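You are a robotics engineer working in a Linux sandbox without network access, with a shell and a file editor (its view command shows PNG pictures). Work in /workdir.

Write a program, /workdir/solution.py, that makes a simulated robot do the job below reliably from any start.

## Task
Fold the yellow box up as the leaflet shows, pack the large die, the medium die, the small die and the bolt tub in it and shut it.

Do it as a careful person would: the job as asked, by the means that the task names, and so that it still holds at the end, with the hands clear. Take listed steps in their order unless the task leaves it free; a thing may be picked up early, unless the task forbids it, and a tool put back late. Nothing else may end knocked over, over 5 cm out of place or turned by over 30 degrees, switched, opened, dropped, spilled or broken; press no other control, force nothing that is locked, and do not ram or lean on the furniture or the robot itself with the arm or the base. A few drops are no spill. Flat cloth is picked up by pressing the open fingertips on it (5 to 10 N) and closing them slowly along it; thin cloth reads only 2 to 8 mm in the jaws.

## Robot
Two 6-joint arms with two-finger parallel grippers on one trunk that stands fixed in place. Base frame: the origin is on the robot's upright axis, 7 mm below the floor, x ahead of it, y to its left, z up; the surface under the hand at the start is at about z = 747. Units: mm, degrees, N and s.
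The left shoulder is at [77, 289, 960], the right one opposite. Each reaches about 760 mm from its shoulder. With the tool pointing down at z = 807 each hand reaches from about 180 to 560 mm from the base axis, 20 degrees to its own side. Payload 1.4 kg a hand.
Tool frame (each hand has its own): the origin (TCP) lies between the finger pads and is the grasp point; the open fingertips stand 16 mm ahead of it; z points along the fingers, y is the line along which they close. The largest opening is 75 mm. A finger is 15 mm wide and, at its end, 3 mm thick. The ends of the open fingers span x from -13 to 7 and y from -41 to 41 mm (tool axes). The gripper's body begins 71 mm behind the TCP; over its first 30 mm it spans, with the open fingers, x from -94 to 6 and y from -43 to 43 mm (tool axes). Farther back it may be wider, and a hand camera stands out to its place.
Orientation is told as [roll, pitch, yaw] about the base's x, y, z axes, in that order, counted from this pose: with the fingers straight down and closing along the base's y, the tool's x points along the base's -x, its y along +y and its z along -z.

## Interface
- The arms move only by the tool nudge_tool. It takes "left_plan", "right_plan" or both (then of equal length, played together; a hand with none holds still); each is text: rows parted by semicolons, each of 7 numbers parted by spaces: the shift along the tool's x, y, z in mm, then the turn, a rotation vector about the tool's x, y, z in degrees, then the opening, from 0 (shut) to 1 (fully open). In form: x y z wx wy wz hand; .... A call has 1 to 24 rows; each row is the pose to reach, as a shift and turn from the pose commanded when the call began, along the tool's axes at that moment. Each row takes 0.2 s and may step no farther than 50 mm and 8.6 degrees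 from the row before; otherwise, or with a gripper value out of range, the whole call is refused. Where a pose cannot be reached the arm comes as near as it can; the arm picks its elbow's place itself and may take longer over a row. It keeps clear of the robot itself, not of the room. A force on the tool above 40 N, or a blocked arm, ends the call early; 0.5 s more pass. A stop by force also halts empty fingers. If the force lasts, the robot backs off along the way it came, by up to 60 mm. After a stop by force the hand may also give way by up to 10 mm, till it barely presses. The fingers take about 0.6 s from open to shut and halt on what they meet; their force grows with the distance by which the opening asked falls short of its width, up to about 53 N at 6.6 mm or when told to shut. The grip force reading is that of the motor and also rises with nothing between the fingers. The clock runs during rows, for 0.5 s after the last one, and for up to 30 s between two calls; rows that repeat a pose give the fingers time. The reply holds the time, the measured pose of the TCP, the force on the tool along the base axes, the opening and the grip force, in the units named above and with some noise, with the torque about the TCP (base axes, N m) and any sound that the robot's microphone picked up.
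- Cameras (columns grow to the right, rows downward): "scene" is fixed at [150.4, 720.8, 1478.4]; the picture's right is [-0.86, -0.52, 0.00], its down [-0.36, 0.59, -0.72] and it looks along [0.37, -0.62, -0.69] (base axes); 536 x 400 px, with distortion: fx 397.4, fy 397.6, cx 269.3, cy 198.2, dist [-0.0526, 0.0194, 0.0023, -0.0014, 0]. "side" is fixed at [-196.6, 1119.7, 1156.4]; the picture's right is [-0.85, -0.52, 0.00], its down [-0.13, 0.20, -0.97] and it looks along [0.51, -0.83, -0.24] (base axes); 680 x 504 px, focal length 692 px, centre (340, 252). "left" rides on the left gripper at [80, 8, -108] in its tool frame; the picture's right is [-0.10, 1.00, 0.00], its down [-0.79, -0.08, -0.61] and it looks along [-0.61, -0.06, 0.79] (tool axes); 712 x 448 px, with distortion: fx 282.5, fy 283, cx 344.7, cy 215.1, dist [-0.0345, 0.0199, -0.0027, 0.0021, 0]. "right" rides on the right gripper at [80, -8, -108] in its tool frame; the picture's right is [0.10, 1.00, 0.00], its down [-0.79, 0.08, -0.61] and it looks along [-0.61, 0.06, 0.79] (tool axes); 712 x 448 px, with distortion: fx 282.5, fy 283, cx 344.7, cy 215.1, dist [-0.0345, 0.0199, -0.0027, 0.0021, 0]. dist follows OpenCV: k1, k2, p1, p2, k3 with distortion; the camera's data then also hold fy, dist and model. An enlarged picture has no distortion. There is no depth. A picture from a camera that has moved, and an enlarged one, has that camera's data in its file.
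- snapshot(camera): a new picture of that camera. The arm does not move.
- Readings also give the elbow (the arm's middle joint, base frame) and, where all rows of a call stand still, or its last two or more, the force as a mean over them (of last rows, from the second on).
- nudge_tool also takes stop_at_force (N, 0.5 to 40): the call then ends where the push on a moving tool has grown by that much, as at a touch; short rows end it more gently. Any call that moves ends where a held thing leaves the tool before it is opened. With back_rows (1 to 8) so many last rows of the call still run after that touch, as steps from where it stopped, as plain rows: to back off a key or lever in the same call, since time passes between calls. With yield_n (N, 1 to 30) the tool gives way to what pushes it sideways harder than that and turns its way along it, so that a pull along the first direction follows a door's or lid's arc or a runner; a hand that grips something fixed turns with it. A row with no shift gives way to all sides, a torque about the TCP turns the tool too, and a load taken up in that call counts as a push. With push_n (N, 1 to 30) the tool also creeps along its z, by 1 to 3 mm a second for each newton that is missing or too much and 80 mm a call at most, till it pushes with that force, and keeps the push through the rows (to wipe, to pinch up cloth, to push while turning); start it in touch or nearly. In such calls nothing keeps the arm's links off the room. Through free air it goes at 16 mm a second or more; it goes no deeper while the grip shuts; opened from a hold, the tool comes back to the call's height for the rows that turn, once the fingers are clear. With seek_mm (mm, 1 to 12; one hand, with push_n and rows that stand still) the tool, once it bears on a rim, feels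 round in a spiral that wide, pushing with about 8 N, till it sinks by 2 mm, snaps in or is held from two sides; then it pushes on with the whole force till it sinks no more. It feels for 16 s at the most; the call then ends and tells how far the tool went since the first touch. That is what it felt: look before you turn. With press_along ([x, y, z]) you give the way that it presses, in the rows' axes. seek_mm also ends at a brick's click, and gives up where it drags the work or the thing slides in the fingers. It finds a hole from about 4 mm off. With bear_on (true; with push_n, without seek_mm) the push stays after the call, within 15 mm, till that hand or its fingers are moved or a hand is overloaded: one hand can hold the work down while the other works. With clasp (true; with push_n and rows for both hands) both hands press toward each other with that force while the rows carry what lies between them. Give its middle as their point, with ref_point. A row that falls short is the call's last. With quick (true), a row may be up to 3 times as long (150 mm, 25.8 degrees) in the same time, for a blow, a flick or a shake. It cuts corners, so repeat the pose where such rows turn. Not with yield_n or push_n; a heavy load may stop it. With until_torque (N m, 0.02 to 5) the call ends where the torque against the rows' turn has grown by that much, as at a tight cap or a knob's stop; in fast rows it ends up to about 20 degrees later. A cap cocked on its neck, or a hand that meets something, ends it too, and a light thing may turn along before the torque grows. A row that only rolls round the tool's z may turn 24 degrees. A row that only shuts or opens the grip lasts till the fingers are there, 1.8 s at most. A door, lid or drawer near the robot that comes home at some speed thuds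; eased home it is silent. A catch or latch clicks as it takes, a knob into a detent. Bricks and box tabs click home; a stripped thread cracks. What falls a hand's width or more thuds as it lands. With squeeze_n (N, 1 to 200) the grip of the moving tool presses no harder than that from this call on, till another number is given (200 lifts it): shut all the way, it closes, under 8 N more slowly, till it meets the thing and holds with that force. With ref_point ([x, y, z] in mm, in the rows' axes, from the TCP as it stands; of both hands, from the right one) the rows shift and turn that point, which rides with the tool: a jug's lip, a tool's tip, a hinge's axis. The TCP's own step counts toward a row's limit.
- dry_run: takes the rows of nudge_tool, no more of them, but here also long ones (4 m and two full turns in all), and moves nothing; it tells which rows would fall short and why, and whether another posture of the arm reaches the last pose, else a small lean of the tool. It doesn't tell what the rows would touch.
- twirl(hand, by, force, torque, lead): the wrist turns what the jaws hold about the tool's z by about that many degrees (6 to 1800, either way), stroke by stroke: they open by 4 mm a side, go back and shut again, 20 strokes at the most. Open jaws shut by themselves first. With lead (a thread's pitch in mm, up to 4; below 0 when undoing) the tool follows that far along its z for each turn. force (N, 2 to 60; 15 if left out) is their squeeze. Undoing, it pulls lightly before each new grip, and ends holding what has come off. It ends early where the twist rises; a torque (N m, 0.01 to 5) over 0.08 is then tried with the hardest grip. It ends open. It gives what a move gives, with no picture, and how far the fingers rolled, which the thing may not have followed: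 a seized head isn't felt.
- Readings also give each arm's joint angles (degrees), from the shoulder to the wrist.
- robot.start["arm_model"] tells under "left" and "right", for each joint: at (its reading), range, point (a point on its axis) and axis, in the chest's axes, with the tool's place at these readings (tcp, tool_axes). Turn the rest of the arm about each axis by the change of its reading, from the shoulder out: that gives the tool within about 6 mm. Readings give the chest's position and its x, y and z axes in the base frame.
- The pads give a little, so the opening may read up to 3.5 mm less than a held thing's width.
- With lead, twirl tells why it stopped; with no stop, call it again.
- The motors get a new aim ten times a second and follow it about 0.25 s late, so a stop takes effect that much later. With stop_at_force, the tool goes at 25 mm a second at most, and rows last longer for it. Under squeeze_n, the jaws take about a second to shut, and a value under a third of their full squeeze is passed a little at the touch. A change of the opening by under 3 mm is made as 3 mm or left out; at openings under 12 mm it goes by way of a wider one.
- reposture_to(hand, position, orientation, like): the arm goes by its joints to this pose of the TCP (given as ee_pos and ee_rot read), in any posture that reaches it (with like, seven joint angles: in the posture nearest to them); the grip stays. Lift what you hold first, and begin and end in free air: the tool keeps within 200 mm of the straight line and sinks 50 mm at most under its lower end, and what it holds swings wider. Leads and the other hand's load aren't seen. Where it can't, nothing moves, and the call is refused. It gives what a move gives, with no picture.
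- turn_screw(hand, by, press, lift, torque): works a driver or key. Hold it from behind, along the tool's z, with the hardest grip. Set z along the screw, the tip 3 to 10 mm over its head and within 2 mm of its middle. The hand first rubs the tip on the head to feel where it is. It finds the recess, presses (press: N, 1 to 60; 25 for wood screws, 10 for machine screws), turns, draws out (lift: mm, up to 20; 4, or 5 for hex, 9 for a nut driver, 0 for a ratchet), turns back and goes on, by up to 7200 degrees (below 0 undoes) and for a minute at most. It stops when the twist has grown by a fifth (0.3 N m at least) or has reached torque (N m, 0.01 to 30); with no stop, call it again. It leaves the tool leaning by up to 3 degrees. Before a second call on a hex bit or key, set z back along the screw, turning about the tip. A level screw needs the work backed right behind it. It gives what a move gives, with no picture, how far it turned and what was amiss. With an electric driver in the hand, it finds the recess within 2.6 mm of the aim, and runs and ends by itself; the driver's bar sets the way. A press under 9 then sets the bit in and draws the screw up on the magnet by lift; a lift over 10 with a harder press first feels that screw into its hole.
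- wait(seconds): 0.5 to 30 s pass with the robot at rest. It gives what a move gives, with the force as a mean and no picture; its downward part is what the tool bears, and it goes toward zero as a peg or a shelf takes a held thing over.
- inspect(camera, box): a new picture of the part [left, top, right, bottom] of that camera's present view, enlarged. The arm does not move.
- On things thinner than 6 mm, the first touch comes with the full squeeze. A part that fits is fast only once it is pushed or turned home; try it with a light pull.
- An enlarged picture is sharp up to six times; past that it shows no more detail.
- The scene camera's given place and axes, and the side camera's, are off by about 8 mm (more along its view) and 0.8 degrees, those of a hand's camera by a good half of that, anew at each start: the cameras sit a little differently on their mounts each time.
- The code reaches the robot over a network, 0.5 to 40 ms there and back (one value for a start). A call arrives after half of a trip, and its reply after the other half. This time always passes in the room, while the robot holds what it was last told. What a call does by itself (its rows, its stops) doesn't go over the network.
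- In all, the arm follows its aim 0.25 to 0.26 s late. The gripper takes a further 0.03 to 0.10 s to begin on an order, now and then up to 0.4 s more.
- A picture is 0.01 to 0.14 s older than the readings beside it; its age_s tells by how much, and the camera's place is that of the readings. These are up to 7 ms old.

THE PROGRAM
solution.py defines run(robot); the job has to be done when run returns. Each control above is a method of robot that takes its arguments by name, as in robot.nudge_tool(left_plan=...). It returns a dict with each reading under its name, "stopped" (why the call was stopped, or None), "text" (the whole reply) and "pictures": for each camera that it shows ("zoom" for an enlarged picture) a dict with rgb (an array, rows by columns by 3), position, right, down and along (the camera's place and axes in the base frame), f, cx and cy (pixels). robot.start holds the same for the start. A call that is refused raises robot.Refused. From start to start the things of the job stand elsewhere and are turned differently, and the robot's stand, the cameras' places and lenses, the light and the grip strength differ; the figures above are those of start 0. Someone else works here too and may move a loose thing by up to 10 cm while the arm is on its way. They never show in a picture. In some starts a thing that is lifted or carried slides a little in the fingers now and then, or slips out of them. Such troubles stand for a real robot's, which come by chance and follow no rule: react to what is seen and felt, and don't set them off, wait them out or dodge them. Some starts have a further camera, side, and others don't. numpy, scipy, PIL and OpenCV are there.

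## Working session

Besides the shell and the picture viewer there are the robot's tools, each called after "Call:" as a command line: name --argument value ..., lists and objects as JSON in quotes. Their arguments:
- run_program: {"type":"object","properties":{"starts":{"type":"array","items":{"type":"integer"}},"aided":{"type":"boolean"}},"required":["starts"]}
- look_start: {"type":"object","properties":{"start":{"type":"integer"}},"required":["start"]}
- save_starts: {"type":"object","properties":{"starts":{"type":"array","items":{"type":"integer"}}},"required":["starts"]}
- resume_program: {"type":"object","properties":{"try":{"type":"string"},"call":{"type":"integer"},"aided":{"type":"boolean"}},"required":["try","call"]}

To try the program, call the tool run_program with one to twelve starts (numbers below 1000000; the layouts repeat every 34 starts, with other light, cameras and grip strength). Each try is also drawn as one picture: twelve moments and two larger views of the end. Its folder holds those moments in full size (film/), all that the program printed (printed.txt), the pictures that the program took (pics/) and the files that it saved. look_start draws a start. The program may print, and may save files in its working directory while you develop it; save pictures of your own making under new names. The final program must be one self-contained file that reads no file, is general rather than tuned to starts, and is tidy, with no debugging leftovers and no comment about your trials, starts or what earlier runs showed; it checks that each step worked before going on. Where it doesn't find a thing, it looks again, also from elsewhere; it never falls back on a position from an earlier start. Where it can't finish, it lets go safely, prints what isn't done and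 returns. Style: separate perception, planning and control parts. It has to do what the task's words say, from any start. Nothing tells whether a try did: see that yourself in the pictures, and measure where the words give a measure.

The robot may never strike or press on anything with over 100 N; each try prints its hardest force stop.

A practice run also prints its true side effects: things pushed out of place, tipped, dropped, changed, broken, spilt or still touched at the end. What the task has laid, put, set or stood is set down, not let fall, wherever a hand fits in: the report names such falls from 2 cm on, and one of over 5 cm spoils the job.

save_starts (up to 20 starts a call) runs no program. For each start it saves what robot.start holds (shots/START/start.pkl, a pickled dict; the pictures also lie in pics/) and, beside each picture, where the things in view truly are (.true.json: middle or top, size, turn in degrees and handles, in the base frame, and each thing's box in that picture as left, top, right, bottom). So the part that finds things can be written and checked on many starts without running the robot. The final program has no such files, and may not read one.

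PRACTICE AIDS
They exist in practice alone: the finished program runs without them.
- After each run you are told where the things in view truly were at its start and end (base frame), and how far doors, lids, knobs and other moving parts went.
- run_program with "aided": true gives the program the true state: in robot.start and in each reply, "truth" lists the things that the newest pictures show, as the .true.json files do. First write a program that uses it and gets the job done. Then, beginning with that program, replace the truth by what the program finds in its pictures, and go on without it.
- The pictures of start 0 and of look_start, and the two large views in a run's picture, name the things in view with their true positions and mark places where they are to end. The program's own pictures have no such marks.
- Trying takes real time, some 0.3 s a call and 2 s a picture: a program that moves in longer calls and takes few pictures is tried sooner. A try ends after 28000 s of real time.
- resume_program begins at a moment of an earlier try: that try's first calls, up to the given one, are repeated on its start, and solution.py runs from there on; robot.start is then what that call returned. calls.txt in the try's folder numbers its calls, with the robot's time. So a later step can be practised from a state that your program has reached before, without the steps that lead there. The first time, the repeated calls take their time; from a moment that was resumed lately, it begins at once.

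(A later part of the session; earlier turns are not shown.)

```bash
cd /workdir && cat src/ways.py
```

```text
LENGTHS = {"near_side": 48.2, "far_side": 48.2, "near_wing": 40.1, "far_wing": 40.1, "flap": 40.0}
FLOOR_HALF, WALL, TOP, INNER, LID = 71.5, 48.1, 6.8, 46.3, 133.1
PIN_FORCE = 22.0
FLAT, STEEP = 5.0, 50.0
SLANTS = (0, -10, 10, -20, 20)
EAR_GOALS = {"front": 164.0, "back": 174.0}


def ray(degrees):
    return np.array([cosd(degrees), sind(degrees)])


class Way:
    """A way for an arm to do a move: tool poses in the box frame that it has to reach, and places that it presses on."""

    def __init__(self, arm, keys=(), opening=JAWS, cost=0.0, presses=((0, 0, 0),), **details):
        self.arm, self.keys, self.opening, self.cost, self.presses = arm, np.array(keys), opening, cost, np.array(presses)
        self.__dict__.update(details)


class Hinge:
    """The plane across a crease, with places as (outward, up) from the crease, and a hand whose jaws close in it."""

    def __init__(self, name, along, flip, slant, box=Box(np.eye(4))):
        parent, point, axis, _ = PANELS[name]
        axis = np.array([*axis, 0.0])
        axes = np.array([np.cross([0, 0, 1], axis), -axis, [0, 0, 1]]).T
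        self.frame = box.panels[parent] @ pose(axes, [*point, CARD / 2] + np.abs(axis) * along)
        self.name, self.along, self.flip, self.slant = name, along, flip, slant

    def on(self, box):
        return Hinge(self.name, self.along, self.flip, self.slant, box)

    def hand(self, place, lean, outward=0.0):
        """The tool pose that leans inward so much and has the point so far outward of its fingertips' middle at a place."""
        closing = np.array([cosd(lean), 0, sind(lean)])
        y, z = self.flip * closing, rot(closing, self.slant) @ [closing[2], 0, -closing[0]]
        tips = np.array([place[0], 0, place[1] + 6 * abs(sind(self.slant))]) - outward * closing
        return self.frame @ poses_of(np.array([np.cross(y, z), y, z]).T, tips)

    def step(self, place, lean, width, finger=0, force=(0, 0), bearing=None, jaws=None, speed=None):
        """A waypoint with the inner (-1) or outer (1) fingertip at a place; that one, or the bearing one, exerts a force."""
        at = TIP + [0, self.flip * (finger if bearing is None else bearing) * width / 2, 0]
        return Step(self.hand(place, lean, finger * width / 2), width if jaws is None else jaws,
                    self.frame[:3, :3] @ [force[0], 0, force[1]], speed, at)

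    def point(self, outward):
        return apply(self.frame, (outward, 0, 0))

    def place_of(self, arm, finger=0):
        """Where a fingertip is, and the hand's lean."""
        T = inv(self.frame) @ arm.pose
        place = apply(T, TIP + [0, self.flip * finger * arm.opening / 2, 0])
        return place[[0, 2]], np.degrees(np.arctan2(self.flip * T[2, 1], self.flip * T[0, 1]))


def hinges(name, alongs, slants):
    """The hinges at these places along a crease, the first being the best, each with its cost."""
    return [(Hinge(name, along, flip, slant), abs(along - alongs[0]) / 100 + (slant / 15) ** 2)
            for along, flip, slant in product(alongs, (1, -1), slants)]


class Move:
    """The ways to do one move, and where the other hand may pin the box meanwhile, with the shapes that the box takes."""

    def __init__(self, ways, pins=(), shapes=({},)):
        self.ways, self.pins, self.shapes = ways, pins, shapes


def scraping(box, way, touched):
    """Cost of the hand's coming near standing panels other than those that it is to touch."""
    hand = hand_balls(way.opening, way.arm.hand)
    return shortfall(box.clearance((placed(box.pose @ way.keys, hand[:, :3]), hand[:, 3]), touched).min(), 18, 6)


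def foothold_for(name, angle):
    """How far inside its crease a fingertip stands while the other one takes a panel that stands at this angle."""
    length = LENGTHS[name]
    return min(24 if angle < FLAT else length + 5, JAWS - length * cosd(angle) - CARD / 2 - 7.5)


def bending(arms, name, steepest):
    """Ways to bend a panel that stands at up to this angle; a low one may be begun with less lean where the reach is short."""
    ways, alongs = [], (200, 184, 216) if "wing" in name else (0, -40, 40)
    for (hinge, cost), arm, lean in product(hinges(name, alongs, SLANTS), arms, (35, 28) if steepest <= STEEP else [35]):
        keys = [((-20, 50), 0, -37), ((-20, 0), -7, -37), ((-20, 0), lean, -30), ((-foothold_for(name, steepest), 0), lean, -30)]
        ways.append(Way(arm, [hinge.hand(*key) for key in keys], JAWS, cost + 35 - lean,
                        [hinge.point(-20), hinge.point(LENGTHS[name] + 4)], hinge=hinge, lean=lean))
    return Move(ways)


def springs_back_to(angle):
    return 0.61 * angle - 8


def ear_grip(name, side, angle, heading, flip):
    """The tool pose in the box frame with the jaws round an ear from above; they may be turned farther than the ear."""
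    wall = PANELS[name][0]
    across, along = np.sign(PANELS[wall][1][0]), np.sign(PANELS[name][1][1])
    x, z = np.array([0, flip * along, 0]), np.array([-across, 0, 0])
    ear, jaws = panel_poses({wall: side, name: angle})[name], panel_poses({wall: 89, name: max(angle, heading)})[name]
    return poses_of(jaws[:3, :3] @ np.array([x, np.cross(z, x), z]).T, apply(ear, (across * 114.5, along * 109, CARD / 2)),
                    TIP - [3, 0, 0])


def ear_turning(arms, name, start, goal):
    ways = []
    for flip, lead in product((1, -1), (0, 24, 48)):
        first = ear_grip(name, 76, start, start + lead, flip)
        keys = [above(first, 45), first] + [ear_grip(name, 89, angle, 0, flip) for angle in np.arange(goal, start + lead, -24)]
        ways += [Way(arm, keys, 20, (lead / 40) ** 2, flip=flip, lead=lead, goal=goal) for arm in arms]
    return Move(ways, [(x, y, 0) for x in (-55, 0, 55) for y in (-152, 0, 160, 225)])


def ear_plans(arms, name, start):
    """An ear is turned in one go, or in two with a new grip between them."""
    last = EAR_GOALS[name.split("_")[1]]
    return [[ear_turning(arms, name, start, last)]] + [
        [ear_turning(arms, name, start, goal), ear_turning(arms, name, springs_back_to(goal), last)]
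        for goal in (102, 126, 150) if springs_back_to(goal) > start + 12]


FRONT_PINS = [(x, y, cost) for x in (-45, 0, 45) for y, cost in ((15, 0), (42, 0.4), (100, 6))] + [(0, 58, 1.2)]


def front_raising(arm):
    keys = [((112, 50), -13, 12), ((110, 0), -13, 12), ((-6, 81), -12, 12), ((52, 25), -10), ((80, 85), -12, 12)]
    return Move([Way(arm, [hinge.hand(*key) for key in keys], 24, cost, [hinge.point(0), hinge.point(105)], hinge=hinge)
                 for hinge, cost in hinges("front", (0, -15, 15), SLANTS)], FRONT_PINS)


def front_rolling(arm):
    keys = [((72, 42), -25, -19), ((86, 78), -25, -19), ((-30, 55), -15, -19), ((-9, 14), -16), ((-3, 14), 3), ((-3, 80), 0)]
    return Move([Way(arm, [hinge.hand(*key) for key in keys], 50, 2 * cost, hinge=hinge)
                 for hinge, cost in hinges("front", (0, -20, 20), SLANTS)], FRONT_PINS, [{"front": 90, "top": 70}])


def flap_grip(hinge, box, back, height=22):
    """The tool pose that holds the flap by its faces with the back wall raised so far; the flap gives a little."""
    flap = box.folds["flap"] - back / 3
    return hinge.on(box.folded({"back": back})).hand(height * ray(flap), flap - 90)


def lid_lifting(arms):
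    box = Box(np.eye(4), {"flap": 58})
    ways = [Way(arm, [flap_grip(hinge, box, *key) for key in ((0, 60), (0, 22), (30, 22), (62, 22), (25, 70))], 30, cost, hinge=hinge)
            for hinge, cost in hinges("flap", (0, -40, 40), (0, -12, 12, -24, 24)) for arm in arms]
    return Move(ways, [(x, y, 0) for x in (-45, 0, 45) for y in (-35, -10)], [{"back": 62, "lid": 20}])


def under_lid(back, lid, along):
    """The place on the lid's outer face so far from its crease, seen from the back wall's crease."""
    return WALL * ray(back) + along * ray(back + lid) - CARD / 2 * ray(back + lid + 90)


def lid_pushing(arm):
    keys = [(215, 95), (205, 38), under_lid(16, 0, 108), under_lid(55, 15, 110), under_lid(90, 25, 105)]
    ways = [Way(arm, [hinge.hand(key, -40) for key in keys], 0, cost, hinge=hinge)
            for hinge, cost in hinges("back", (0, -35, 35), (0, -12, 12, -24, 24))]
    return Move(ways, [(x, y, 0) for x in (-45, 0, 45) for y in (-30, -10)], [{"back": 90, "lid": lid} for lid in (0, 25)])


def lid_lowering(arm):
    keys = [((175, 85), -40), ((185, 140), -40), (under_lid(70, 15, 105), -40), (under_lid(90, 66, 95), -35), (under_lid(90, 92, 100), -35)]
    return Move([Way(arm, [hinge.hand(*key) for key in keys], 0, cost, hinge=hinge)
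                 for hinge, cost in hinges("back", (0, -25, 25), (0, -12, 12, -24, 24))])


def flap_tucking(arm):
    return Move([Way(arm, [hinge.hand(place, -40) for place in ((58, 100), (-22, 72), (-14, 56))], 0, cost, hinge=hinge)
                 for hinge, cost in hinges("front", (0, -25, 25), (0, -12, 12, -24, 24))])


HAND_CORNERS = np.array([[80, 0, -120, 17], [-80, -40, -65, 18], [-80, 40, -65, 18], [-10, -50, -50, 12], [-10, 50, -50, 12],
                         [0, -38, 12, 4], [0, 38, 12, 4], [-43, 0, -175, 28]], float)


def carrying(arms, box):
    """Ways to take the box elsewhere by a standing wall."""
    ways = []
    walls = ["front"] if box.folds["front"] > 80 else []
    for name in walls + [side for side in ("near_side", "far_side") if box.folds[side] > STEEP]:
        wall = box.folds[name]
        for (hinge, cost), arm in product(hinges(name, (0, -35, 35), (0, -15, 15, -30, 30)), arms):
            keys = [hinge.hand(height * ray(wall) - [3.4 * (name == "front"), 0], max(wall - 90, -22)) for height in (24, 70)]
            ways.append(Way(arm, keys, 35, cost / 2))
            ways[-1].cost += scraping(box, ways[-1], [*carried_by(name), "near_front_ear", "far_front_ear"] if name == "front" else [name])
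    return Move(ways)


def placed(poses, points):
    """These points as each of the poses carries them."""
    return np.asarray(points) @ np.swapaxes(poses[..., :3, :3], -1, -2) + poses[..., None, :3, 3]


def rough_cost(room, arm, poses):
    """Cost of tool poses, with only the hand's corners checked for room."""
    corners = placed(poses, HAND_CORNERS[:, :3]), HAND_CORNERS[:, 3]
    return strain(arm, arm.angles(poses)) + shortfall(trunk_clearance(corners), 24, 10) + shortfall(room.clearance(corners), 16, 7)


class Estimates:
    """Quick estimates of what the ways to do a move cost with the box at each of many poses."""

    def __init__(self, room, box_poses):
        self.room, self.box_poses, self.known = room, box_poses, {}

    def of_pose(self, arm, key):
        label = (arm.hand, key.round(2).tobytes())
        if label not in self.known:
            self.known[label] = rough_cost(self.room, arm, self.box_poses @ key)
        return self.known[label]

    def of_way(self, way):
        overhang = np.minimum(shortfall(self.room.support(placed(self.box_poses, way.presses)), 18, 8), [60, 4][:len(way.presses)])
        return way.cost + np.max([self.of_pose(way.arm, key) for key in way.keys], 0) + overhang.sum(1)

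    def of_move(self, move):
        return np.array([self.of_way(way) for way in move.ways])

    def of_task(self, plans):
        return np.min([sum(self.of_move(move).min(0) + 0.5 for move in plan) for plan in plans], 0)


def best_pin(room, box, move, way, arm):
    """The tool pose in the box frame in which an arm best pins the box while the other works that way, and its cost."""
    pins = np.array(move.pins, float)
    tips = np.c_[pins[:, :2], np.full(len(pins), CARD)] + np.abs(ATTITUDES[::2, None, 2, :1]) * [0, 0, 6]
    poses = poses_of(ATTITUDES[::2, None], tips).reshape(-1, 4, 4)
    q = arm.angles(box.pose @ poses)
    cost = ((TILTS[::2, None] / 30) ** 2 + pins[:, 2]).ravel() + shortfall(room.support(apply(box.pose, tip_of(poses))), 25, 8)
    hovers = box.pose @ poses @ pose(p=(0, 0, -60))
    cost += np.maximum(rough_cost(room, arm, box.pose @ poses), rough_cost(room, arm, hovers))
    work = way.arm.angles(box.pose @ way.keys)
    kept = np.argsort(cost)[:1200]
    kept = kept[cost[kept] < cost.min() + 12]
    (centres, radii), (work_centres, work_radii) = arm_balls(arm, q[kept], 0), arm_balls(way.arm, work, way.opening)
    gaps = clearance((centres[:, ::3], radii[::3]), (work_centres[:, ::3], work_radii[::3]))
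    cost[kept] += shortfall(room.clearance((centres, radii)), 16, 7)
    for shape in move.shapes:
        cost[kept] += shortfall(box.folded(shape).clearance((centres[:, :64:2], radii[:64:2])), 19, 5)
    kept = kept[np.argsort(cost[kept] + shortfall(gaps, 85, 25))[:40]]
    cost = cost[kept] + shortfall(arm_clearance(arm, q[kept], 0, way.arm, work, way.opening), 62, 20)
    pressing = np.array([angles + arm.give(angles, np.eye(6)[2] * -PIN_FORCE) for angles in q[kept]])
    cost += shortfall(trunk_clearance(arm_balls(arm, pressing, 0, as_read=True)), 24, 8)
    return poses[kept[cost.argmin()]], cost.min()


def best_way(room, box, move, arms):
    """The way in which a move is best done with the box where it lies, the other hand's pin if any, and the cost."""
    rough = Estimates(room, box.pose[None]).of_move(move)[:, 0]
    best = (None, None, np.inf)
    for k in np.argsort(rough)[:5]:
        way, pin = move.ways[k], None
        cost = rough[k] + crowding(room, way.arm, way.arm.angles(box.pose @ way.keys), way.opening).max()
        if move.pins and cost < min(best[2] - 1, 100):
            pin, pin_cost = best_pin(room, box, move, way, arms[way.arm is arms[0]])
            cost += pin_cost
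        if cost < best[2] and (pin is not None or not move.pins):
            best = (way, pin, cost)
    return best


def best_start(room, box, plans, arms):
    """Of the plans for a task, the way and the pin for the first move of the cheapest, and that plan's cost."""
    estimates, best = Estimates(room, box.pose[None]), (None, None, np.inf)
    for rough, k in sorted((estimates.of_task([plan])[0], k) for k, plan in enumerate(plans)):
        if rough < min(best[2] - 1, 100):
            found = [best_way(room, box, move, arms) for move in plans[k]]
            best = min(best, (*found[0][:2], sum(cost + 0.5 for _, _, cost in found)), key=lambda option: option[2])
    return best


def berths(room, box):
    """Poses to which the box can be slid past the things on the table, and where the table bears it."""
    start = np.array([*box.pose[:3, 3], yaw_of(box.pose)])
    ends = np.array(list(product(range(310, 540, 15), range(-60, 330, 20), [start[2]], range(-40, 61, 10))))
    body = apply(inv(box.pose), box.points())[::7]
    bearing = np.array([(0, 0, 0), (0, -60, 0), (30, 170, 0), (70, body[:, 1].min(), 0), (60, body[:, 1].max(), 0)])
    gap_now, support_now = room.distance(apply(box.pose, body)).min(), room.support(apply(box.pose, bearing))
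    for share in (1, 0.75, 0.5, 0.25):
        poses = np.array([level_pose(*place) for place in start + share * (ends - start)]).reshape(-1, 4, 4)
        free = room.distance(placed(poses, body)).min(1) >= min(16, gap_now - 3 + 12 * share)
        ends = ends[free & (room.support(placed(poses, bearing)) >= np.minimum([58, 30, 20, 0, 0], support_now - 6)).all(1)]
    return np.array([level_pose(*place) for place in [start, *ends]])


def best_berth(room, box, arms, open_tasks, later_tasks, limit):
    """Where to take the box so that an open task, and as many others as can be, are in reach: pose and way, or None."""
    carry = carrying(arms, box)
    if not carry.ways:
        return None
    poses = berths(room, box)
    estimates = Estimates(room, poses)
    carries = estimates.of_move(carry)
    carries = carries + carries[:, :1]
    now = np.array([estimates.of_task(plans) for plans in open_tasks])
    total = carries.min(0) / 2 + 2 * np.minimum(now, limit + 3).sum(0) + np.linalg.norm(poses[:, :3, 3] - box.pose[:3, 3], axis=1) / 200
    total += sum(np.minimum(estimates.of_task(plans), limit + 3) for plans in later_tasks) / 2
    total[(now.min(0) > 0.7 * limit) | (carries.min(0) > 2 * limit)] = np.inf
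    for _ in range(40):
        k = total.argmin()
        if np.isinf(total[k]):
            return None
        if any(best_start(room, box.moved(poses[k]), open_tasks[j], arms)[2] < 0.8 * limit for j in np.argsort(now[:, k])[:2]):
            return carry.ways[carries[:, k].argmin()], poses[k]
        total[np.linalg.norm(poses[:, :3, 3] - poses[k, :3, 3], axis=1) + 1.5 * np.abs(yaw_of(poses) - yaw_of(poses[k])) < 32] = np.inf
    return None


def item_in_the_way(room, box, arms, open_tasks, limit):
    """The item nearest to the box of the fewest that have to go for an open task to come in reach, or None."""
    items = sorted(room.items, key=lambda item: np.linalg.norm(box.points() - item.place, axis=1).min())
    cleared = copy(room)
    for gone in [[item] for item in items] + [items[:2], items[:3]]:
        cleared.items = [item for item in items if item not in gone]
        if (any(best_start(cleared, box, plans, arms)[2] < limit for plans in open_tasks)
                or best_berth(cleared, box, arms, open_tasks, [], limit)):
            return gone[0]
    return None


GRIP_TILTS = np.arange(-50, 51, 10)
GRIP_ATTITUDES = np.array([[rot("z", heading) @ rot("y", tilt) @ TOOL_DOWN for heading in range(0, 360, 10)] for tilt in GRIP_TILTS])
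GRIP_POINT, GRIP_HEIGHT, GRIP_ROOM, OVER_WALL = np.array([-2.0, 0.0, 6.0]), 19.0, 26.0, 56.0
APPROACH = pose(p=(0, 0, -52))
CORNERS = np.array([(x, y, CARD) for y in (28, -22) for x in (37, -37)])


def grips_at(room, box, arm, item, place, play):
    """Tool poses, by tilt and heading, with the jaws round an item at a place and so much wider than it, and their costs."""
    poses = poses_of(GRIP_ATTITUDES, place + [0, 0, GRIP_HEIGHT], GRIP_POINT)
    q = arm.angles(poses)
    centres, radii = balls = arm_balls(arm, q, 2 * item.radius + play)
    cost = strain(arm, q) + strain(arm, arm.angles(poses @ APPROACH)) + (GRIP_TILTS[:, None] / 20) ** 2
    cost += shortfall(trunk_clearance(balls), 24, 10) + shortfall((centres[..., 2] - radii)[..., radii > 7].min(-1) - room.level, 18, 6)
    return poses, cost + shortfall(np.minimum(room.clearance(balls, item), box.clearance(balls)), 12, 5)


def best_transfer(room, box, arms, item, places):
    """How best to take an item to one of the places: arm, tool pose at the item, place, tool pose there, and cost."""
    options = []
    for arm in arms:
        grips, grip_costs = grips_at(room, box, arm, item, item.place, GRIP_ROOM)
        for rank, place in enumerate(places):
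            releases, costs = grips_at(room, box, arm, item, place, 10)
            costs += strain(arm, arm.angles(above(releases, OVER_WALL)))
            total = grip_costs.min(1) + costs.min(1) + rank
            tilt = total.argmin()
            options.append((arm, grips[tilt, grip_costs[tilt].argmin()], place, releases[tilt, costs[tilt].argmin()], total[tilt]))
    if not options:
        raise GiveUp(f"there is no free place for the {item.name}")
    return min(options, key=lambda option: option[-1])


def free_corners(room, box, item):
    """The places in the box that have room for an item: its corners or, failing those, the roomiest other place."""
    corners = apply(box.pose, CORNERS)
    others = apply(box.pose, square(48, 4) * [1, 0.6, 1] + [0, 2, CARD])
    corners = corners[room.distance(corners, item) > item.radius + 2]
    return corners if len(corners) else others[[room.distance(others, item).argmax()]]


def free_places(room, box, arm, item):
    """Places on the table, the handiest for an arm first, with room round them."""
    places = room.places(40)[::7]
    from_box = cKDTree(box.points()[:, :2]).query(places[:, :2])[0]
    places = places[(room.distance(places + [0, 0, 10], item) > 55) & (from_box > 75)]
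    return places[np.argsort(np.linalg.norm(places - arm.chain.points[0] - [380, 0, 0], axis=1))[:24:3]]


def stowing(arm):
    """Upright ways to reach each corner of the box."""
    return Move([Way(arm, poses_of(R, np.vstack([CORNERS + [0, 0, 8], CORNERS + [0, 0, 8 + OVER_WALL]])), 55)
                 for R in GRIP_ATTITUDES[GRIP_TILTS == 0][0, 9::18]])
```

```bash
cd /workdir && cat src/bench.py src/ctl.py src/plan.py
```

```text
SEARCH_RADIUS = 830.0


class Eyes:
    """Takes pictures, with each camera where the calibration puts it and the arms masked."""

    def __init__(self, rig):
        self.rig = rig
        self.fixed = {name: picture for name, picture in rig.robot.start["pictures"].items() if name in ("scene", "side")}
        self.corrections = dict.fromkeys(sorted(self.fixed), np.eye(4))

    def masked(self, view):
        for arm in self.rig.arms:
            centres, radii = arm_balls(arm, arm.q, arm.opening)
            view.hide(centres, radii + 8)
        return view

    def from_hand(self, arm):
        view = View(self.rig.robot.snapshot(camera=arm.hand)["pictures"][arm.hand])
        arm.q = arm.chain.ik(view.pose @ inv(arm.stated_mount))
        view.pose, view.spread = arm.pose @ arm.mount, np.repeat([0.4, 1.5], 3)
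        return self.masked(view)

    def from_room(self, camera, points=None):
        """A fixed camera's view, enlarged round the points if some are given."""
        if points is None:
            view = View(self.rig.robot.snapshot(camera=camera)["pictures"][camera])
        else:
            whole = View(self.fixed[camera])
            whole.pose = self.corrections[camera] @ whole.pose
            pixels, size = whole.project(points), np.array([whole.width, whole.height])
            corners = np.r_[np.clip(pixels.min(0) - 14, 0, size - 60), np.clip(pixels.max(0) + 14, 60, size)]
            view = View(self.rig.robot.inspect(camera=camera, box=[int(v) for v in corners])["pictures"]["zoom"])
        view.pose = self.corrections[camera] @ view.pose
        return self.masked(view)

    def from_around(self, points):
        return [self.from_room(camera, points) for camera in self.corrections]


class Bench:
    """The robot with what it knows of the room and the box: it looks, and takes the hands about without collisions."""

    def __init__(self, robot):
        self.rig = Rig(robot)
        self.eyes = Eyes(self.rig)
        self.room = self.box = None
        self.rests, self.pinning = {}, None

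    def other(self, arm):
        return self.rig.right if arm is self.rig.left else self.rig.left

    def travel(self, arm, goal, width=None, weight=0.0):
        """Takes a hand, and what it holds if that has a weight (N), through free air to a pose."""
        grip = arm.grip if width is None else width / JAWS
        if arm.solve(goal)[1] > 6:
            raise Hindered(f"the {arm.hand} hand does not reach its place")
        rows, lack = route(self.room, self.box, arm, self.other(arm), goal, max(arm.opening, grip * JAWS), 15 * (weight > 0))
        if lack > 14:
            raise Hindered(f"the {arm.hand} hand has no free way")
        grips = np.linspace(arm.grip, grip, len(rows) + 1)[1:]
        self.rig.play({arm: [(q, g, np.eye(6)[2] * weight) for q, g in zip(rows, grips)]}, **({} if weight else {"squeeze_n": 200}))
        if not arm.anchored and not weight:
            self.rig.anchor(arm, rows[-1])

    def park(self, arm):
        if arm.hand in self.rests and gap(arm.aim, self.rests[arm.hand])[0] > 30:
            self.travel(arm, self.rests[arm.hand], JAWS)

    def make_way(self, arm, poses):
        """Parks the other arm if it is in the way of these poses."""
        other, poses = self.other(arm), np.concatenate([poses, above(poses, 70)])
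        if arm_clearance(other, other.q_aim, other.opening, arm, arm.angles(poses), JAWS) < 110:
            self.park(other)

    def pin(self, arm, T):
        """Presses the box to the table with shut fingers."""
        self.make_way(arm, T[None])
        self.travel(arm, T @ pose(p=(0, 0, -60)), 0)
        self.rig.go({arm: T @ pose(p=(0, 0, -12))}, 120)
        self.rig.settle(arm, tolerance=3)
        self.pinning = arm
        self.rig.go({arm: [T, Step(T, force=(0, 0, -PIN_FORCE))]}, 25)

    def unpin(self):
        if self.pinning:
            arm, self.pinning = self.pinning, None
            self.rig.go({arm: [arm.aim, above(arm.aim, 8), above(arm.aim, 8) @ pose(p=(0, 0, -60))]}, 120)

    def let_go(self):
        """Opens the jaws a little and lifts both hands clear of whatever they touch."""
        for arm in sorted(self.rig.arms, key=lambda arm: arm is self.pinning):
            grip = min(arm.opening + 16, JAWS) / JAWS
            with suppress(Hindered):
                self.rig.play({arm: [(arm.q, grip, np.zeros(6))] * 3}, squeeze_n=200)
            for away in (0, 30, 60):
                with suppress(Hindered):
                    start = pose(p=(away, arm.side * away, 25 + away)) @ arm.pose
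                    rows = np.linspace(arm.q, raised(arm, start, self.room.level + 125), 3 if away else 8)[1:]
                    self.rig.play({arm: [(q, grip, np.zeros(6)) for q in rows]})
                    break
        self.pinning = None

    def glance(self, arms=(), loose=None):
        """Finds the box's place and folds anew with the fixed cameras and those of these hands. Gives the views."""
        views = [self.eyes.from_hand(arm) for arm in arms] + self.eyes.from_around(self.box.points())
        if is_seen(found := track_box(self.box, views, loose or {}), views):
            self.box = found
        return views

    def observe(self, arms, loose):
        """Finds what a move has made of the loose creases; if a glance shows too little, looks from elsewhere."""
        expected, views = self.box, self.glance(arms, loose)
        if not is_seen(self.box, views) or any(is_missing(self.box, views, name) for name in list(loose)[-1:]):
            self.box = expected.moved(self.box.pose)
            self.examine(loose, views)

    def examine(self, loose=None, views=()):
        """Looks the box over with each hand's camera in turn."""
        self.unpin()
        views = list(views)
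        for arm in self.rig.arms:
            self.park(self.other(arm))
            views.append(self.look_at(arm, self.box.points()[::23]))
        views += self.eyes.from_around(self.box.points())
        if not is_seen(found := review_folds(track_box(self.box, views, loose or {}), views), views):
            raise GiveUp("the box is not to be seen on the table")
        self.box = found

    def look_at(self, arm, points, rank=0):
        """A view of some points from a good place for the hand's camera; a higher rank gives a less good one."""
        postures = lookouts(self.room, self.box, arm, self.other(arm), points)
        for q in np.roll(postures, -rank, 0)[:80:20]:
            with suppress(Hindered):
                self.travel(arm, arm.pose_at(q), JAWS)
                return self.eyes.from_hand(arm)
        raise Hindered(f"the {arm.hand} hand has no place to look from")

    def find(self, items):
        """Finds items anew: the right hand looks where they seem to be, where they were, and then at all the rest of the table."""
        arm, places = self.rig.right, self.room.places(-60)
        places = places[np.linalg.norm(places - arm.chain.points[0], axis=1) < SEARCH_RADIUS]
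        places[:, 2] += CARD * (panel_at(apply(inv(self.box.pose), places)[:, :2]) == 0)
        unseen, close = places[self.room.support(places) > 0][::23], []
        former = {item: item.place for item in items if item.place is not None}
        for each in self.rig.arms:
            self.park(each)
        far = self.eyes.from_around(unseen)
        for look in range(14):
            found = find_items(items, places, far + close, self.box)
            missing = [item for item in items
                       if item not in found or item_scores(item, found[item][None], close, self.box, 3)[0] < ITEM_SEEN]
            for item in items:
                item.place = found.get(item, former.get(item))
            if not missing:
                return
            likely = [item.place for item in missing if item in found or item in former and look < 4]
            focus = likely[look % len(likely)] if likely and look % 3 < 2 else unseen[unseen[:, 1].argmin()] + [0, 80, 0]
            distances = np.linalg.norm(unseen - focus, axis=1)
            close.append(self.look_at(arm, focus + square(40, 40), 6 * look))
            left = (distances > 90) & ~(close[-1].sees(unseen) & (distances < 250))
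            unseen = unseen[left] if left.any() else unseen
        raise GiveUp("the " + " and the ".join(item.name for item in missing) + " cannot be found")

    def look_round(self, arm, sightings):
        """Calibrates an arm and its camera by looking at the flat blank from many sides; gives the views."""
        self.park(self.other(arm))
        postures = lookouts(self.room, self.box, arm, self.other(arm), self.box.points()[::23])
        views, close_ups = [], []
        for choice in (postures, postures[1::3], postures[2::3]):
            for q in spread_out(choice, 7, arm.q):
                with suppress(Hindered):
                    self.travel(arm, arm.chain.fk(q), JAWS)
                close_ups.append(View(self.rig.robot.inspect(camera=arm.hand, box=FINGERTIP_WINDOW)["pictures"]["zoom"]))
                view = self.eyes.from_hand(arm)
                if locate_camera(view, self.box, [4.0, 25.0]):
                    views.append(view)
                    sightings.append((arm, arm.q, inv(self.box.pose) @ view.pose))
                    self.box = Box(calibrate_arms(sightings, self.box.pose)[0])
            if len(views) >= 5 and calibrate_mount(arm, close_ups):
                self.box = Box(calibrate_arms(sightings, self.box.pose)[0])
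                return views
        raise GiveUp(f"the {arm.hand} hand's camera does not find the flat box")

    def survey(self):
        """Finds the flat blank, calibrates the arms and the cameras on it, and maps the table."""
        rig, eyes = self.rig, self.eyes
        scene = eyes.masked(View(eyes.fixed["scene"]))
        self.box = fit_box(Box(search_blank(scene, ROUGH_LEVEL)[0]), [scene], (12, 8, 5, 4), 20, {})[0]
        self.room = map_room([scene], self.box)
        places = [np.array(eyes.fixed[camera]["position"]) for camera in eyes.corrections]
        for arm in rig.arms:
            rig.anchor(arm)
            self.rests[arm.hand] = resting_pose(self.room, self.box, arm, places)
        sightings, views = [], []
        for arm in rig.arms:
            views += self.look_round(arm, sightings)
        self.park(rig.right)
        for view, sighting in zip(views, sightings):
            view.pose = self.box.pose @ sighting[2]
        for camera in list(eyes.corrections):
            view = eyes.from_room(camera, self.box.points())
            stated = view.pose
            if locate_camera(view, self.box, [1.0, 8.0]):
                eyes.corrections[camera] = view.pose @ inv(stated)
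                views.append(eyes.from_room(camera))
            else:
                del eyes.corrections[camera]
        self.room = map_room(views, self.box)
        self.room.items = [Item(name) for name in ITEM_PROFILES]
        self.find(self.room.items)
FRICTION_LAG = np.array([0.42, 1.45, 0.9, 1.35, 0.95, 1.05])
STIFFNESS = np.array([75.0, 75.0, 75.0, 13.0, 13.0, 10.0])
WRIST_DELAY = np.array([0, 0, 0, 0.45, 0.45, 0.45])


class Hindered(Exception):
    """A move could not be made or was stopped; it may be tried again."""


class GiveUp(Exception):
    """The job cannot be finished."""


class Step:
    """A waypoint: tool pose, jaw width (None keeps it), and the force (N) that a point of the tool exerts."""

    def __init__(self, T, width=None, force=(0, 0, 0), speed=None, at=TIP):
        torque = np.cross(T[:3, :3] @ (at - TIP) / 1000, force)
        self.T, self.width, self.load, self.speed = T, width, np.r_[force, torque].astype(float), speed


class Arm:
    """One arm: its calibration, where it is, and where it has been told to be."""

    def __init__(self, start, hand):
        self.hand, self.side = hand, 1 if hand == "left" else -1
        self.chain = Chain(start, hand)
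        self.chain.low[2] = 21.0
        self.offset = np.zeros(6)
        self.base, self.flange = np.eye(4), np.eye(4)
        self.mount = self.stated_mount = inv(read_pose(start, hand)) @ View(start["pictures"][hand]).pose
        self.lag, self.bias, self.lead = FRICTION_LAG.copy(), np.zeros(6), np.zeros(6)
        self.grip, self.load = 1.0, np.zeros(6)
        self.read(start)
        self.q_aim, self.q_cmd, self.anchored = self.q.copy(), None, False

    def read(self, reply):
        self.q = self.chain.ik(read_pose(reply, self.hand))
        self.opening, self.squeeze = reply[self.hand + "_opening"], reply[self.hand + "_finger_force"]
        self.force, self.torque = np.array(reply[self.hand + "_wrist_force"]), np.array(reply[self.hand + "_torque"])

    def pose_at(self, q):
        return self.base @ self.chain.fk(q + self.offset) @ self.flange

    @property
    def pose(self):
        return self.pose_at(self.q)

    @property
    def aim(self):
        return self.pose_at(self.q_aim)

    def angles(self, T):
        """Motor angles for true tool poses."""
        return self.chain.ik(inv(self.base) @ T @ inv(self.flange)) - self.offset

    def slack(self, q):
        """Degrees left to the nearest joint limit."""
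        return np.minimum(q - self.chain.low, self.chain.high - q).min(-1)

    def solve(self, T, q=None, margin=2.5):
        """Motor angles within the limits for a true tool pose, and by how much they miss it."""
        q = np.clip(self.angles(T), self.chain.low + margin, self.chain.high - margin)
        distance, angle = gap(self.pose_at(q), T)
        return q, distance + 3 * angle

    def give(self, q, load):
        """How far (degrees) the soft joints give way under a load at the fingertips."""
        T, J = self.chain.fk_jacobian(q)
        torque = load[3:] + np.cross(T[:3, :3] @ TIP / 1000, load[:3])
        return np.degrees((J[:3].T @ load[:3] / 1000 + J[3:].T @ torque) / STIFFNESS)

    def command(self, q, load, ahead):
        """The motor command that, friction and load allowed for, takes the arm on to q."""
        self.lead = np.clip(self.lead + (q - self.q_aim) / 0.15, -1, 1)
        self.q_aim, self.load = q, load
        q = q + ahead + self.bias + self.lag * self.lead + self.give(q, load)
        return np.clip(q, self.chain.low + 0.3, self.chain.high - 0.3)


class Rig:
    """Both arms, moved together along paths of true tool poses."""

    def __init__(self, robot):
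        self.robot = robot
        self.left, self.right = self.arms = Arm(robot.start, "left"), Arm(robot.start, "right")
        self.reply, self.heard = robot.start, ""

    def take(self, reply):
        for arm in self.arms:
            arm.read(reply)
        self.reply = reply
        self.heard += str(reply.get("heard") or "")
        return reply

    def anchor(self, arm, q=None):
        """Commands an absolute pose, so that the command is known exactly."""
        q = arm.q if q is None else q
        T = arm.chain.fk(q)
        angles = Rotation.from_matrix(T[:3, :3] @ TOOL_DOWN).as_euler("xyz", degrees=True)
        self.take(self.robot.reposture_to(hand=arm.hand, position=[float(v) for v in T[:3, 3]],
                                          orientation=[float(v) for v in angles]))
        arm.q_cmd, arm.q_aim, arm.lead, arm.anchored = q.copy(), arm.q.copy(), np.zeros(6), True

    def send(self, rows, **options):
        """Plays rows of (motor command, opening) for each arm, in as few calls as can be."""
        held = {arm: (arm.q_cmd, arm.grip) for arm in self.arms}
        while any(rows.values()):
            origins = {arm: arm.chain.fk(arm.q_cmd) for arm in rows}
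            plans, played = {arm: [] for arm in rows}, []
            previous = {arm: arm.q_cmd for arm in rows}
            for k in range(len(next(iter(rows.values())))):
                gaps = [gap(arm.chain.fk(previous[arm]), arm.chain.fk(steps[k][0])) for arm, steps in rows.items()]
                parts = int(max(max(d / 45, a / 8) for d, a in gaps)) + 1
                if len(played) + parts > 24:
                    break
                played += [k] * parts
                for arm, steps in rows.items():
                    for i in range(1, parts + 1):
                        D = inv(origins[arm]) @ arm.chain.fk(previous[arm] + (steps[k][0] - previous[arm]) * i / parts)
                        numbers = [*D[:3, 3], *np.degrees(rotvec(D[:3, :3])), steps[k][1]]
                        plans[arm].append(" ".join("%.3f" % v for v in numbers))
                    previous[arm] = steps[k][0]
            reply = self.take(self.robot.nudge_tool(**{arm.hand + "_plan": ";".join(p) for arm, p in plans.items()}, **options))
            stopped = reply["stopped"] or ""
            short = " ".join(f"{key} {value}" for key, value in reply.items() if "out of reach" in key)
            row = re.search(r"row (\d+)", stopped or short)
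            last = played[min(int(row.group(1)), len(played)) - 1] if row else played[-1]
            for arm, steps in rows.items():
                arm.q_cmd, arm.grip = ([(arm.q_cmd, arm.grip)] + steps)[last + (not short)]
            rows = {arm: steps[last + (not stopped):] for arm, steps in rows.items()}
            if stopped or short:
                self.heed(stopped, short)
                count = max(map(len, rows.values()))
                rows = {arm: rows.get(arm, [held[arm]] * count) for arm in self.arms}

    def heed(self, stopped, short):
        """Keeps the commands in step with a call that was stopped or fell short; only the jaws' slip alarm is passed over."""
        halted = short or "left the tool" not in stopped
        for arm in self.arms:
            arm.anchored = False
            if stopped:
                arm.q_cmd = arm.q.copy()
            if halted:
                arm.q_aim, arm.load = arm.q.copy(), np.zeros(6)
        if halted:
            raise Hindered(stopped or short)

    def go(self, paths, speed=100.0, **options):
        """Moves each arm through its waypoints; the arms reach waypoints of the same number together."""
        paths = {arm: [s if isinstance(s, Step) else Step(s) for s in (path if isinstance(path, list) else [path])]
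                 for arm, path in paths.items()}
        targets = {arm: [] for arm in paths}
        last = {arm: (arm.aim, arm.q_aim, arm.grip, arm.load) for arm in paths}
        for k in range(max(map(len, paths.values()))):
            goals = {arm: path[min(k, len(path) - 1)] for arm, path in paths.items()}
            gaps = [(*gap(last[arm][0], goal.T), np.linalg.norm((goal.load - last[arm][3])[:3])) for arm, goal in goals.items()]
            pace = min(goal.speed or speed for goal in goals.values())
            swing = max(np.abs(arm.solve(goal.T)[0] - last[arm][1])[:4].max() for arm, goal in goals.items())
            count = int(np.ceil(max(max(d / min(0.2 * pace, 32), max(a, swing) / min(0.06 * pace, 6.5), f / 4, 0.1) for d, a, f in gaps)))
            for arm, goal in goals.items():
                T, q, grip, load = last[arm]
                new_grip = grip if goal.width is None else float(np.clip(goal.width / JAWS, 0, 1))
                for s in np.arange(1, count + 1) / count:
                    q, miss = arm.solve(blend(T, goal.T, s), q)
                    if miss > 6:
                        raise Hindered(f"{arm.hand} hand misses {goal.T[:3, 3].round()} by {miss:.0f} at {q.round()}")
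                    targets[arm].append((q, grip + s * (new_grip - grip), load + s * (goal.load - load)))
                last[arm] = (goal.T, q, new_grip, goal.load)
        self.play(targets, **options)

    def play(self, targets, **options):
        """Plays rows of (motor angles, opening, load), with the sluggish wrist joints led a little."""
        rows = {}
        for arm, steps in targets.items():
            steps = steps + steps[-1:]
            angles = np.array([arm.q_aim] + [step[0] for step in steps + steps[-1:]])
            ahead = (angles[2:] - angles[:-2]) / 2 * WRIST_DELAY
            rows[arm] = [(arm.command(q, load, lead), grip) for (q, grip, load), lead in zip(steps, ahead)]
        self.send(rows, **options)

    def settle(self, *arms, tolerance=1.2, rounds=4):
        """Corrects what friction has left between the arms' aims and their readings."""
        for corrected in range(rounds):
            rows = {}
            for arm in arms:
                distance, angle = gap(arm.pose @ pose(p=TIP), arm.aim @ pose(p=TIP))
                if corrected and distance > max(9, 21 - 6 * corrected):
                    raise Hindered(f"something is in the {arm.hand} hand's way")
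                if distance > tolerance or angle > 0.8 * tolerance:
                    error = arm.q_aim - arm.q
                    lead = np.where(np.abs(error) > [0.08, 0.1, 0.12, 0.2, 0.2, 0.4], np.sign(error), 0)
                    pull = (arm.q_cmd - arm.q) * lead
                    step = 0.75 * error * np.abs(lead) + lead * np.maximum(0.72 * arm.lag - pull, 0)
                    arm.lead = np.where(lead == 0, arm.lead, lead)
                    rows[arm] = [(np.clip(arm.q_cmd + step, arm.chain.low + 0.3, arm.chain.high - 0.3), arm.grip)] * 2
            if not rows:
                return
            self.send(rows)

    def set_grip(self, grips, **options):
        self.send({arm: [(arm.q_cmd, grip)] for arm, grip in grips.items()}, **options)
def all_attitudes():
    """Tool orientations, upright or tilted up to 40 degrees any way, and their tilts."""
    tilts = [(0, 0)] + list(product((10, 20, 30, 40), range(0, 360, 30)))
    R = [rot([-sind(way), cosd(way), 0], tilt) @ rot("z", heading) @ TOOL_DOWN
         for tilt, way in tilts for heading in range(0, 360, 15)]
    return np.array(R), np.repeat([tilt for tilt, _ in tilts], 24)


ATTITUDES, TILTS = all_attitudes()
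JOINT_STEPS = np.array([4.0, 4.5, 4.5, 6.5, 6.5, 7.5])


def shortfall(value, least, scale):
    """A cost that is nil down to the least value wanted and grows steeply below it."""
    return (np.maximum(least - value, 0) / scale) ** 4


def strain(arm, q):
    """Cost of postures near a joint's limit or with the arm stretched out."""
    slack = arm.slack(q)
    return shortfall(slack, 13, 5) + 100 * (slack < 3) + (np.maximum(60 - q[..., 2], 0) / 15) ** 2


def crowding(room, arm, q, opening):
    """Cost of postures near the trunk or the things on the table."""
    balls = arm_balls(arm, q, opening)
    trunk = np.minimum(trunk_clearance(balls), trunk_clearance(arm_balls(arm, q, opening, as_read=True)))
    return shortfall(trunk, 24, 10) + shortfall(room.clearance(balls), 16, 7)


def raised(arm, T, level):
    """Motor angles with the fingertips raised to a level, and drawn in if the reach asks for it."""
    T = above(T, max(0, level - tip_of(T)[2]))
    inward = unit((arm.chain.points[0] - T[:3, 3]) * [1, 1, 0])
    q = arm.angles(np.array([pose(p=inward * pull) @ T for pull in range(0, 160, 10)]))
    return np.clip(q[(arm.slack(q) > 4).argmax()], arm.chain.low + 2, arm.chain.high - 2)


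def route(room, box, arm, other, goal, opening, carried=0.0):
    """Motor angles, row by row, that take a hand through free air to a pose, and by how much (mm) they lack room."""
    end = arm.solve(goal)[0]
    best = (np.inf, None)
    for height, drawn_in in ((0, 0), (75, 0), (110, 0), (160, 0), (110, 90), (160, 170), (240, 0), (240, 120)):
        stops = [arm.q_aim, raised(arm, arm.aim, room.level + height), raised(arm, goal, room.level + height), end]
        if drawn_in:
            middle = arm.pose_at((stops[1] + stops[2]) / 2)
            stops.insert(2, raised(arm, pose(p=(0, arm.side * drawn_in, 0)) @ middle, room.level + height))
        rows = np.vstack([np.linspace(a, b, int(np.ceil(np.max(np.abs(b - a) / JOINT_STEPS) - 0.02)) + 1)[1:]
                          for a, b in zip(stops, stops[1:])] + [end])
        q = np.vstack([arm.q_aim, rows])
        centres, radii = balls = arm_balls(arm, q, opening)
        gaps = np.array([box.clearance(balls) - carried, room.clearance(balls) - carried, trunk_clearance(balls),
                         (centres[..., 2] - radii).min(1) - room.level,
                         arm_clearance(arm, q, opening, other, other.q_aim, other.opening)])
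        wanted = np.minimum([18, 22, 25, 25, 55], gaps[:, [0, -1]].min(1) - 3)
        lack = (wanted - gaps.min(1)).max()
        if lack < best[0]:
            best = (lack, rows)
        if lack <= 0:
            break
    return best[1], best[0]


def in_hand_view(arm, poses, points):
    """For tool poses, how large each point looks to the hand camera: nil where the fingers or the frame hide it."""
    cameras = poses @ arm.mount
    local = (points - cameras[..., None, :3, 3]) @ cameras[..., :3, :3]
    depth = np.maximum(local[..., 2], 1)
    across, down = np.abs(local[..., 0]) / depth, local[..., 1] / depth
    return ((across < 1.15) & (down > -0.7) & (down < np.clip(across - 0.5, 0, 0.6))) * 200 / np.linalg.norm(local, axis=-1)


def lookouts(room, box, arm, other, points, heights=(80, 130), count=150):
    """Free postures from which the hand camera has the best view of some points, the best first."""
    tips = np.array(list(product(range(240, 600, 40), arm.side * np.arange(-280, 480, 40), room.level + np.array(heights))))
    tips = tips[np.argsort(np.linalg.norm(tips - points.mean(0), axis=1))[:90 * len(heights)]]
    poses = poses_of(ATTITUDES[TILTS <= 30][::5, None], tips).reshape(-1, 4, 4)
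    q = arm.angles(poses)
    easy = strain(arm, q) < 0.3
    q = q[easy][np.argsort(-in_hand_view(arm, poses[easy], points).sum(1))[:4 * count]]
    free = (trunk_clearance(arm_balls(arm, q, JAWS)) > 40) & (room.clearance(arm_balls(arm, q, JAWS)) > 35)
    free &= box.clearance(arm_balls(arm, q, JAWS)) > 22
    return q[free & (arm_clearance(arm, q, JAWS, other, other.q_aim, other.opening) > 70)][:count]


def spread_out(postures, count, start):
    """A few postures that differ most from each other, in an order that is quick to go through."""
    picked = [postures[0]]
    while len(picked) < count:
        gaps = np.linalg.norm((postures[:, None] - picked) * [2, 1.5, 1, 1, 1.5, 0.6], axis=-1)
        picked.append(postures[gaps.min(1).argmax()])
    tour = [start]
    while picked:
        tour.append(picked.pop(int(np.argmin([np.abs((q - tour[-1]) / JOINT_STEPS).max() for q in picked]))))
    return tour[1:]


def resting_pose(room, box, arm, eyes):
    """A pose to the arm's own side in which it hides little of the work from the fixed cameras."""
    tips = np.array(list(product((230, 280, 330, 380), arm.side * np.arange(400, 660, 50), [room.level + 190])))
    attitudes = np.array([rot("z", arm.side * heading) @ TOOL_DOWN for heading in (0, 40, 80)])
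    poses = poses_of(attitudes[:, None], tips).reshape(-1, 4, 4)
    q = arm.angles(poses)
    centres, radii = arm_balls(arm, q, JAWS)
    cost = strain(arm, q) + crowding(room, arm, q, JAWS) + np.abs(poses[:, 1, 3]) / 1500
    work = apply(box.pose, list(product((-130, 0, 130), (-300, -150, -70, 70, 150, 280), [20])))
    for eye, weight in zip(eyes, (2, 0.7)):
        aside = np.linalg.norm(np.cross(centres[..., None, :] - eye, unit(work - eye)), axis=-1)
        cost = cost + weight * (aside < radii[:, None]).any(1).mean(1)
    return poses[cost.argmin()]
```

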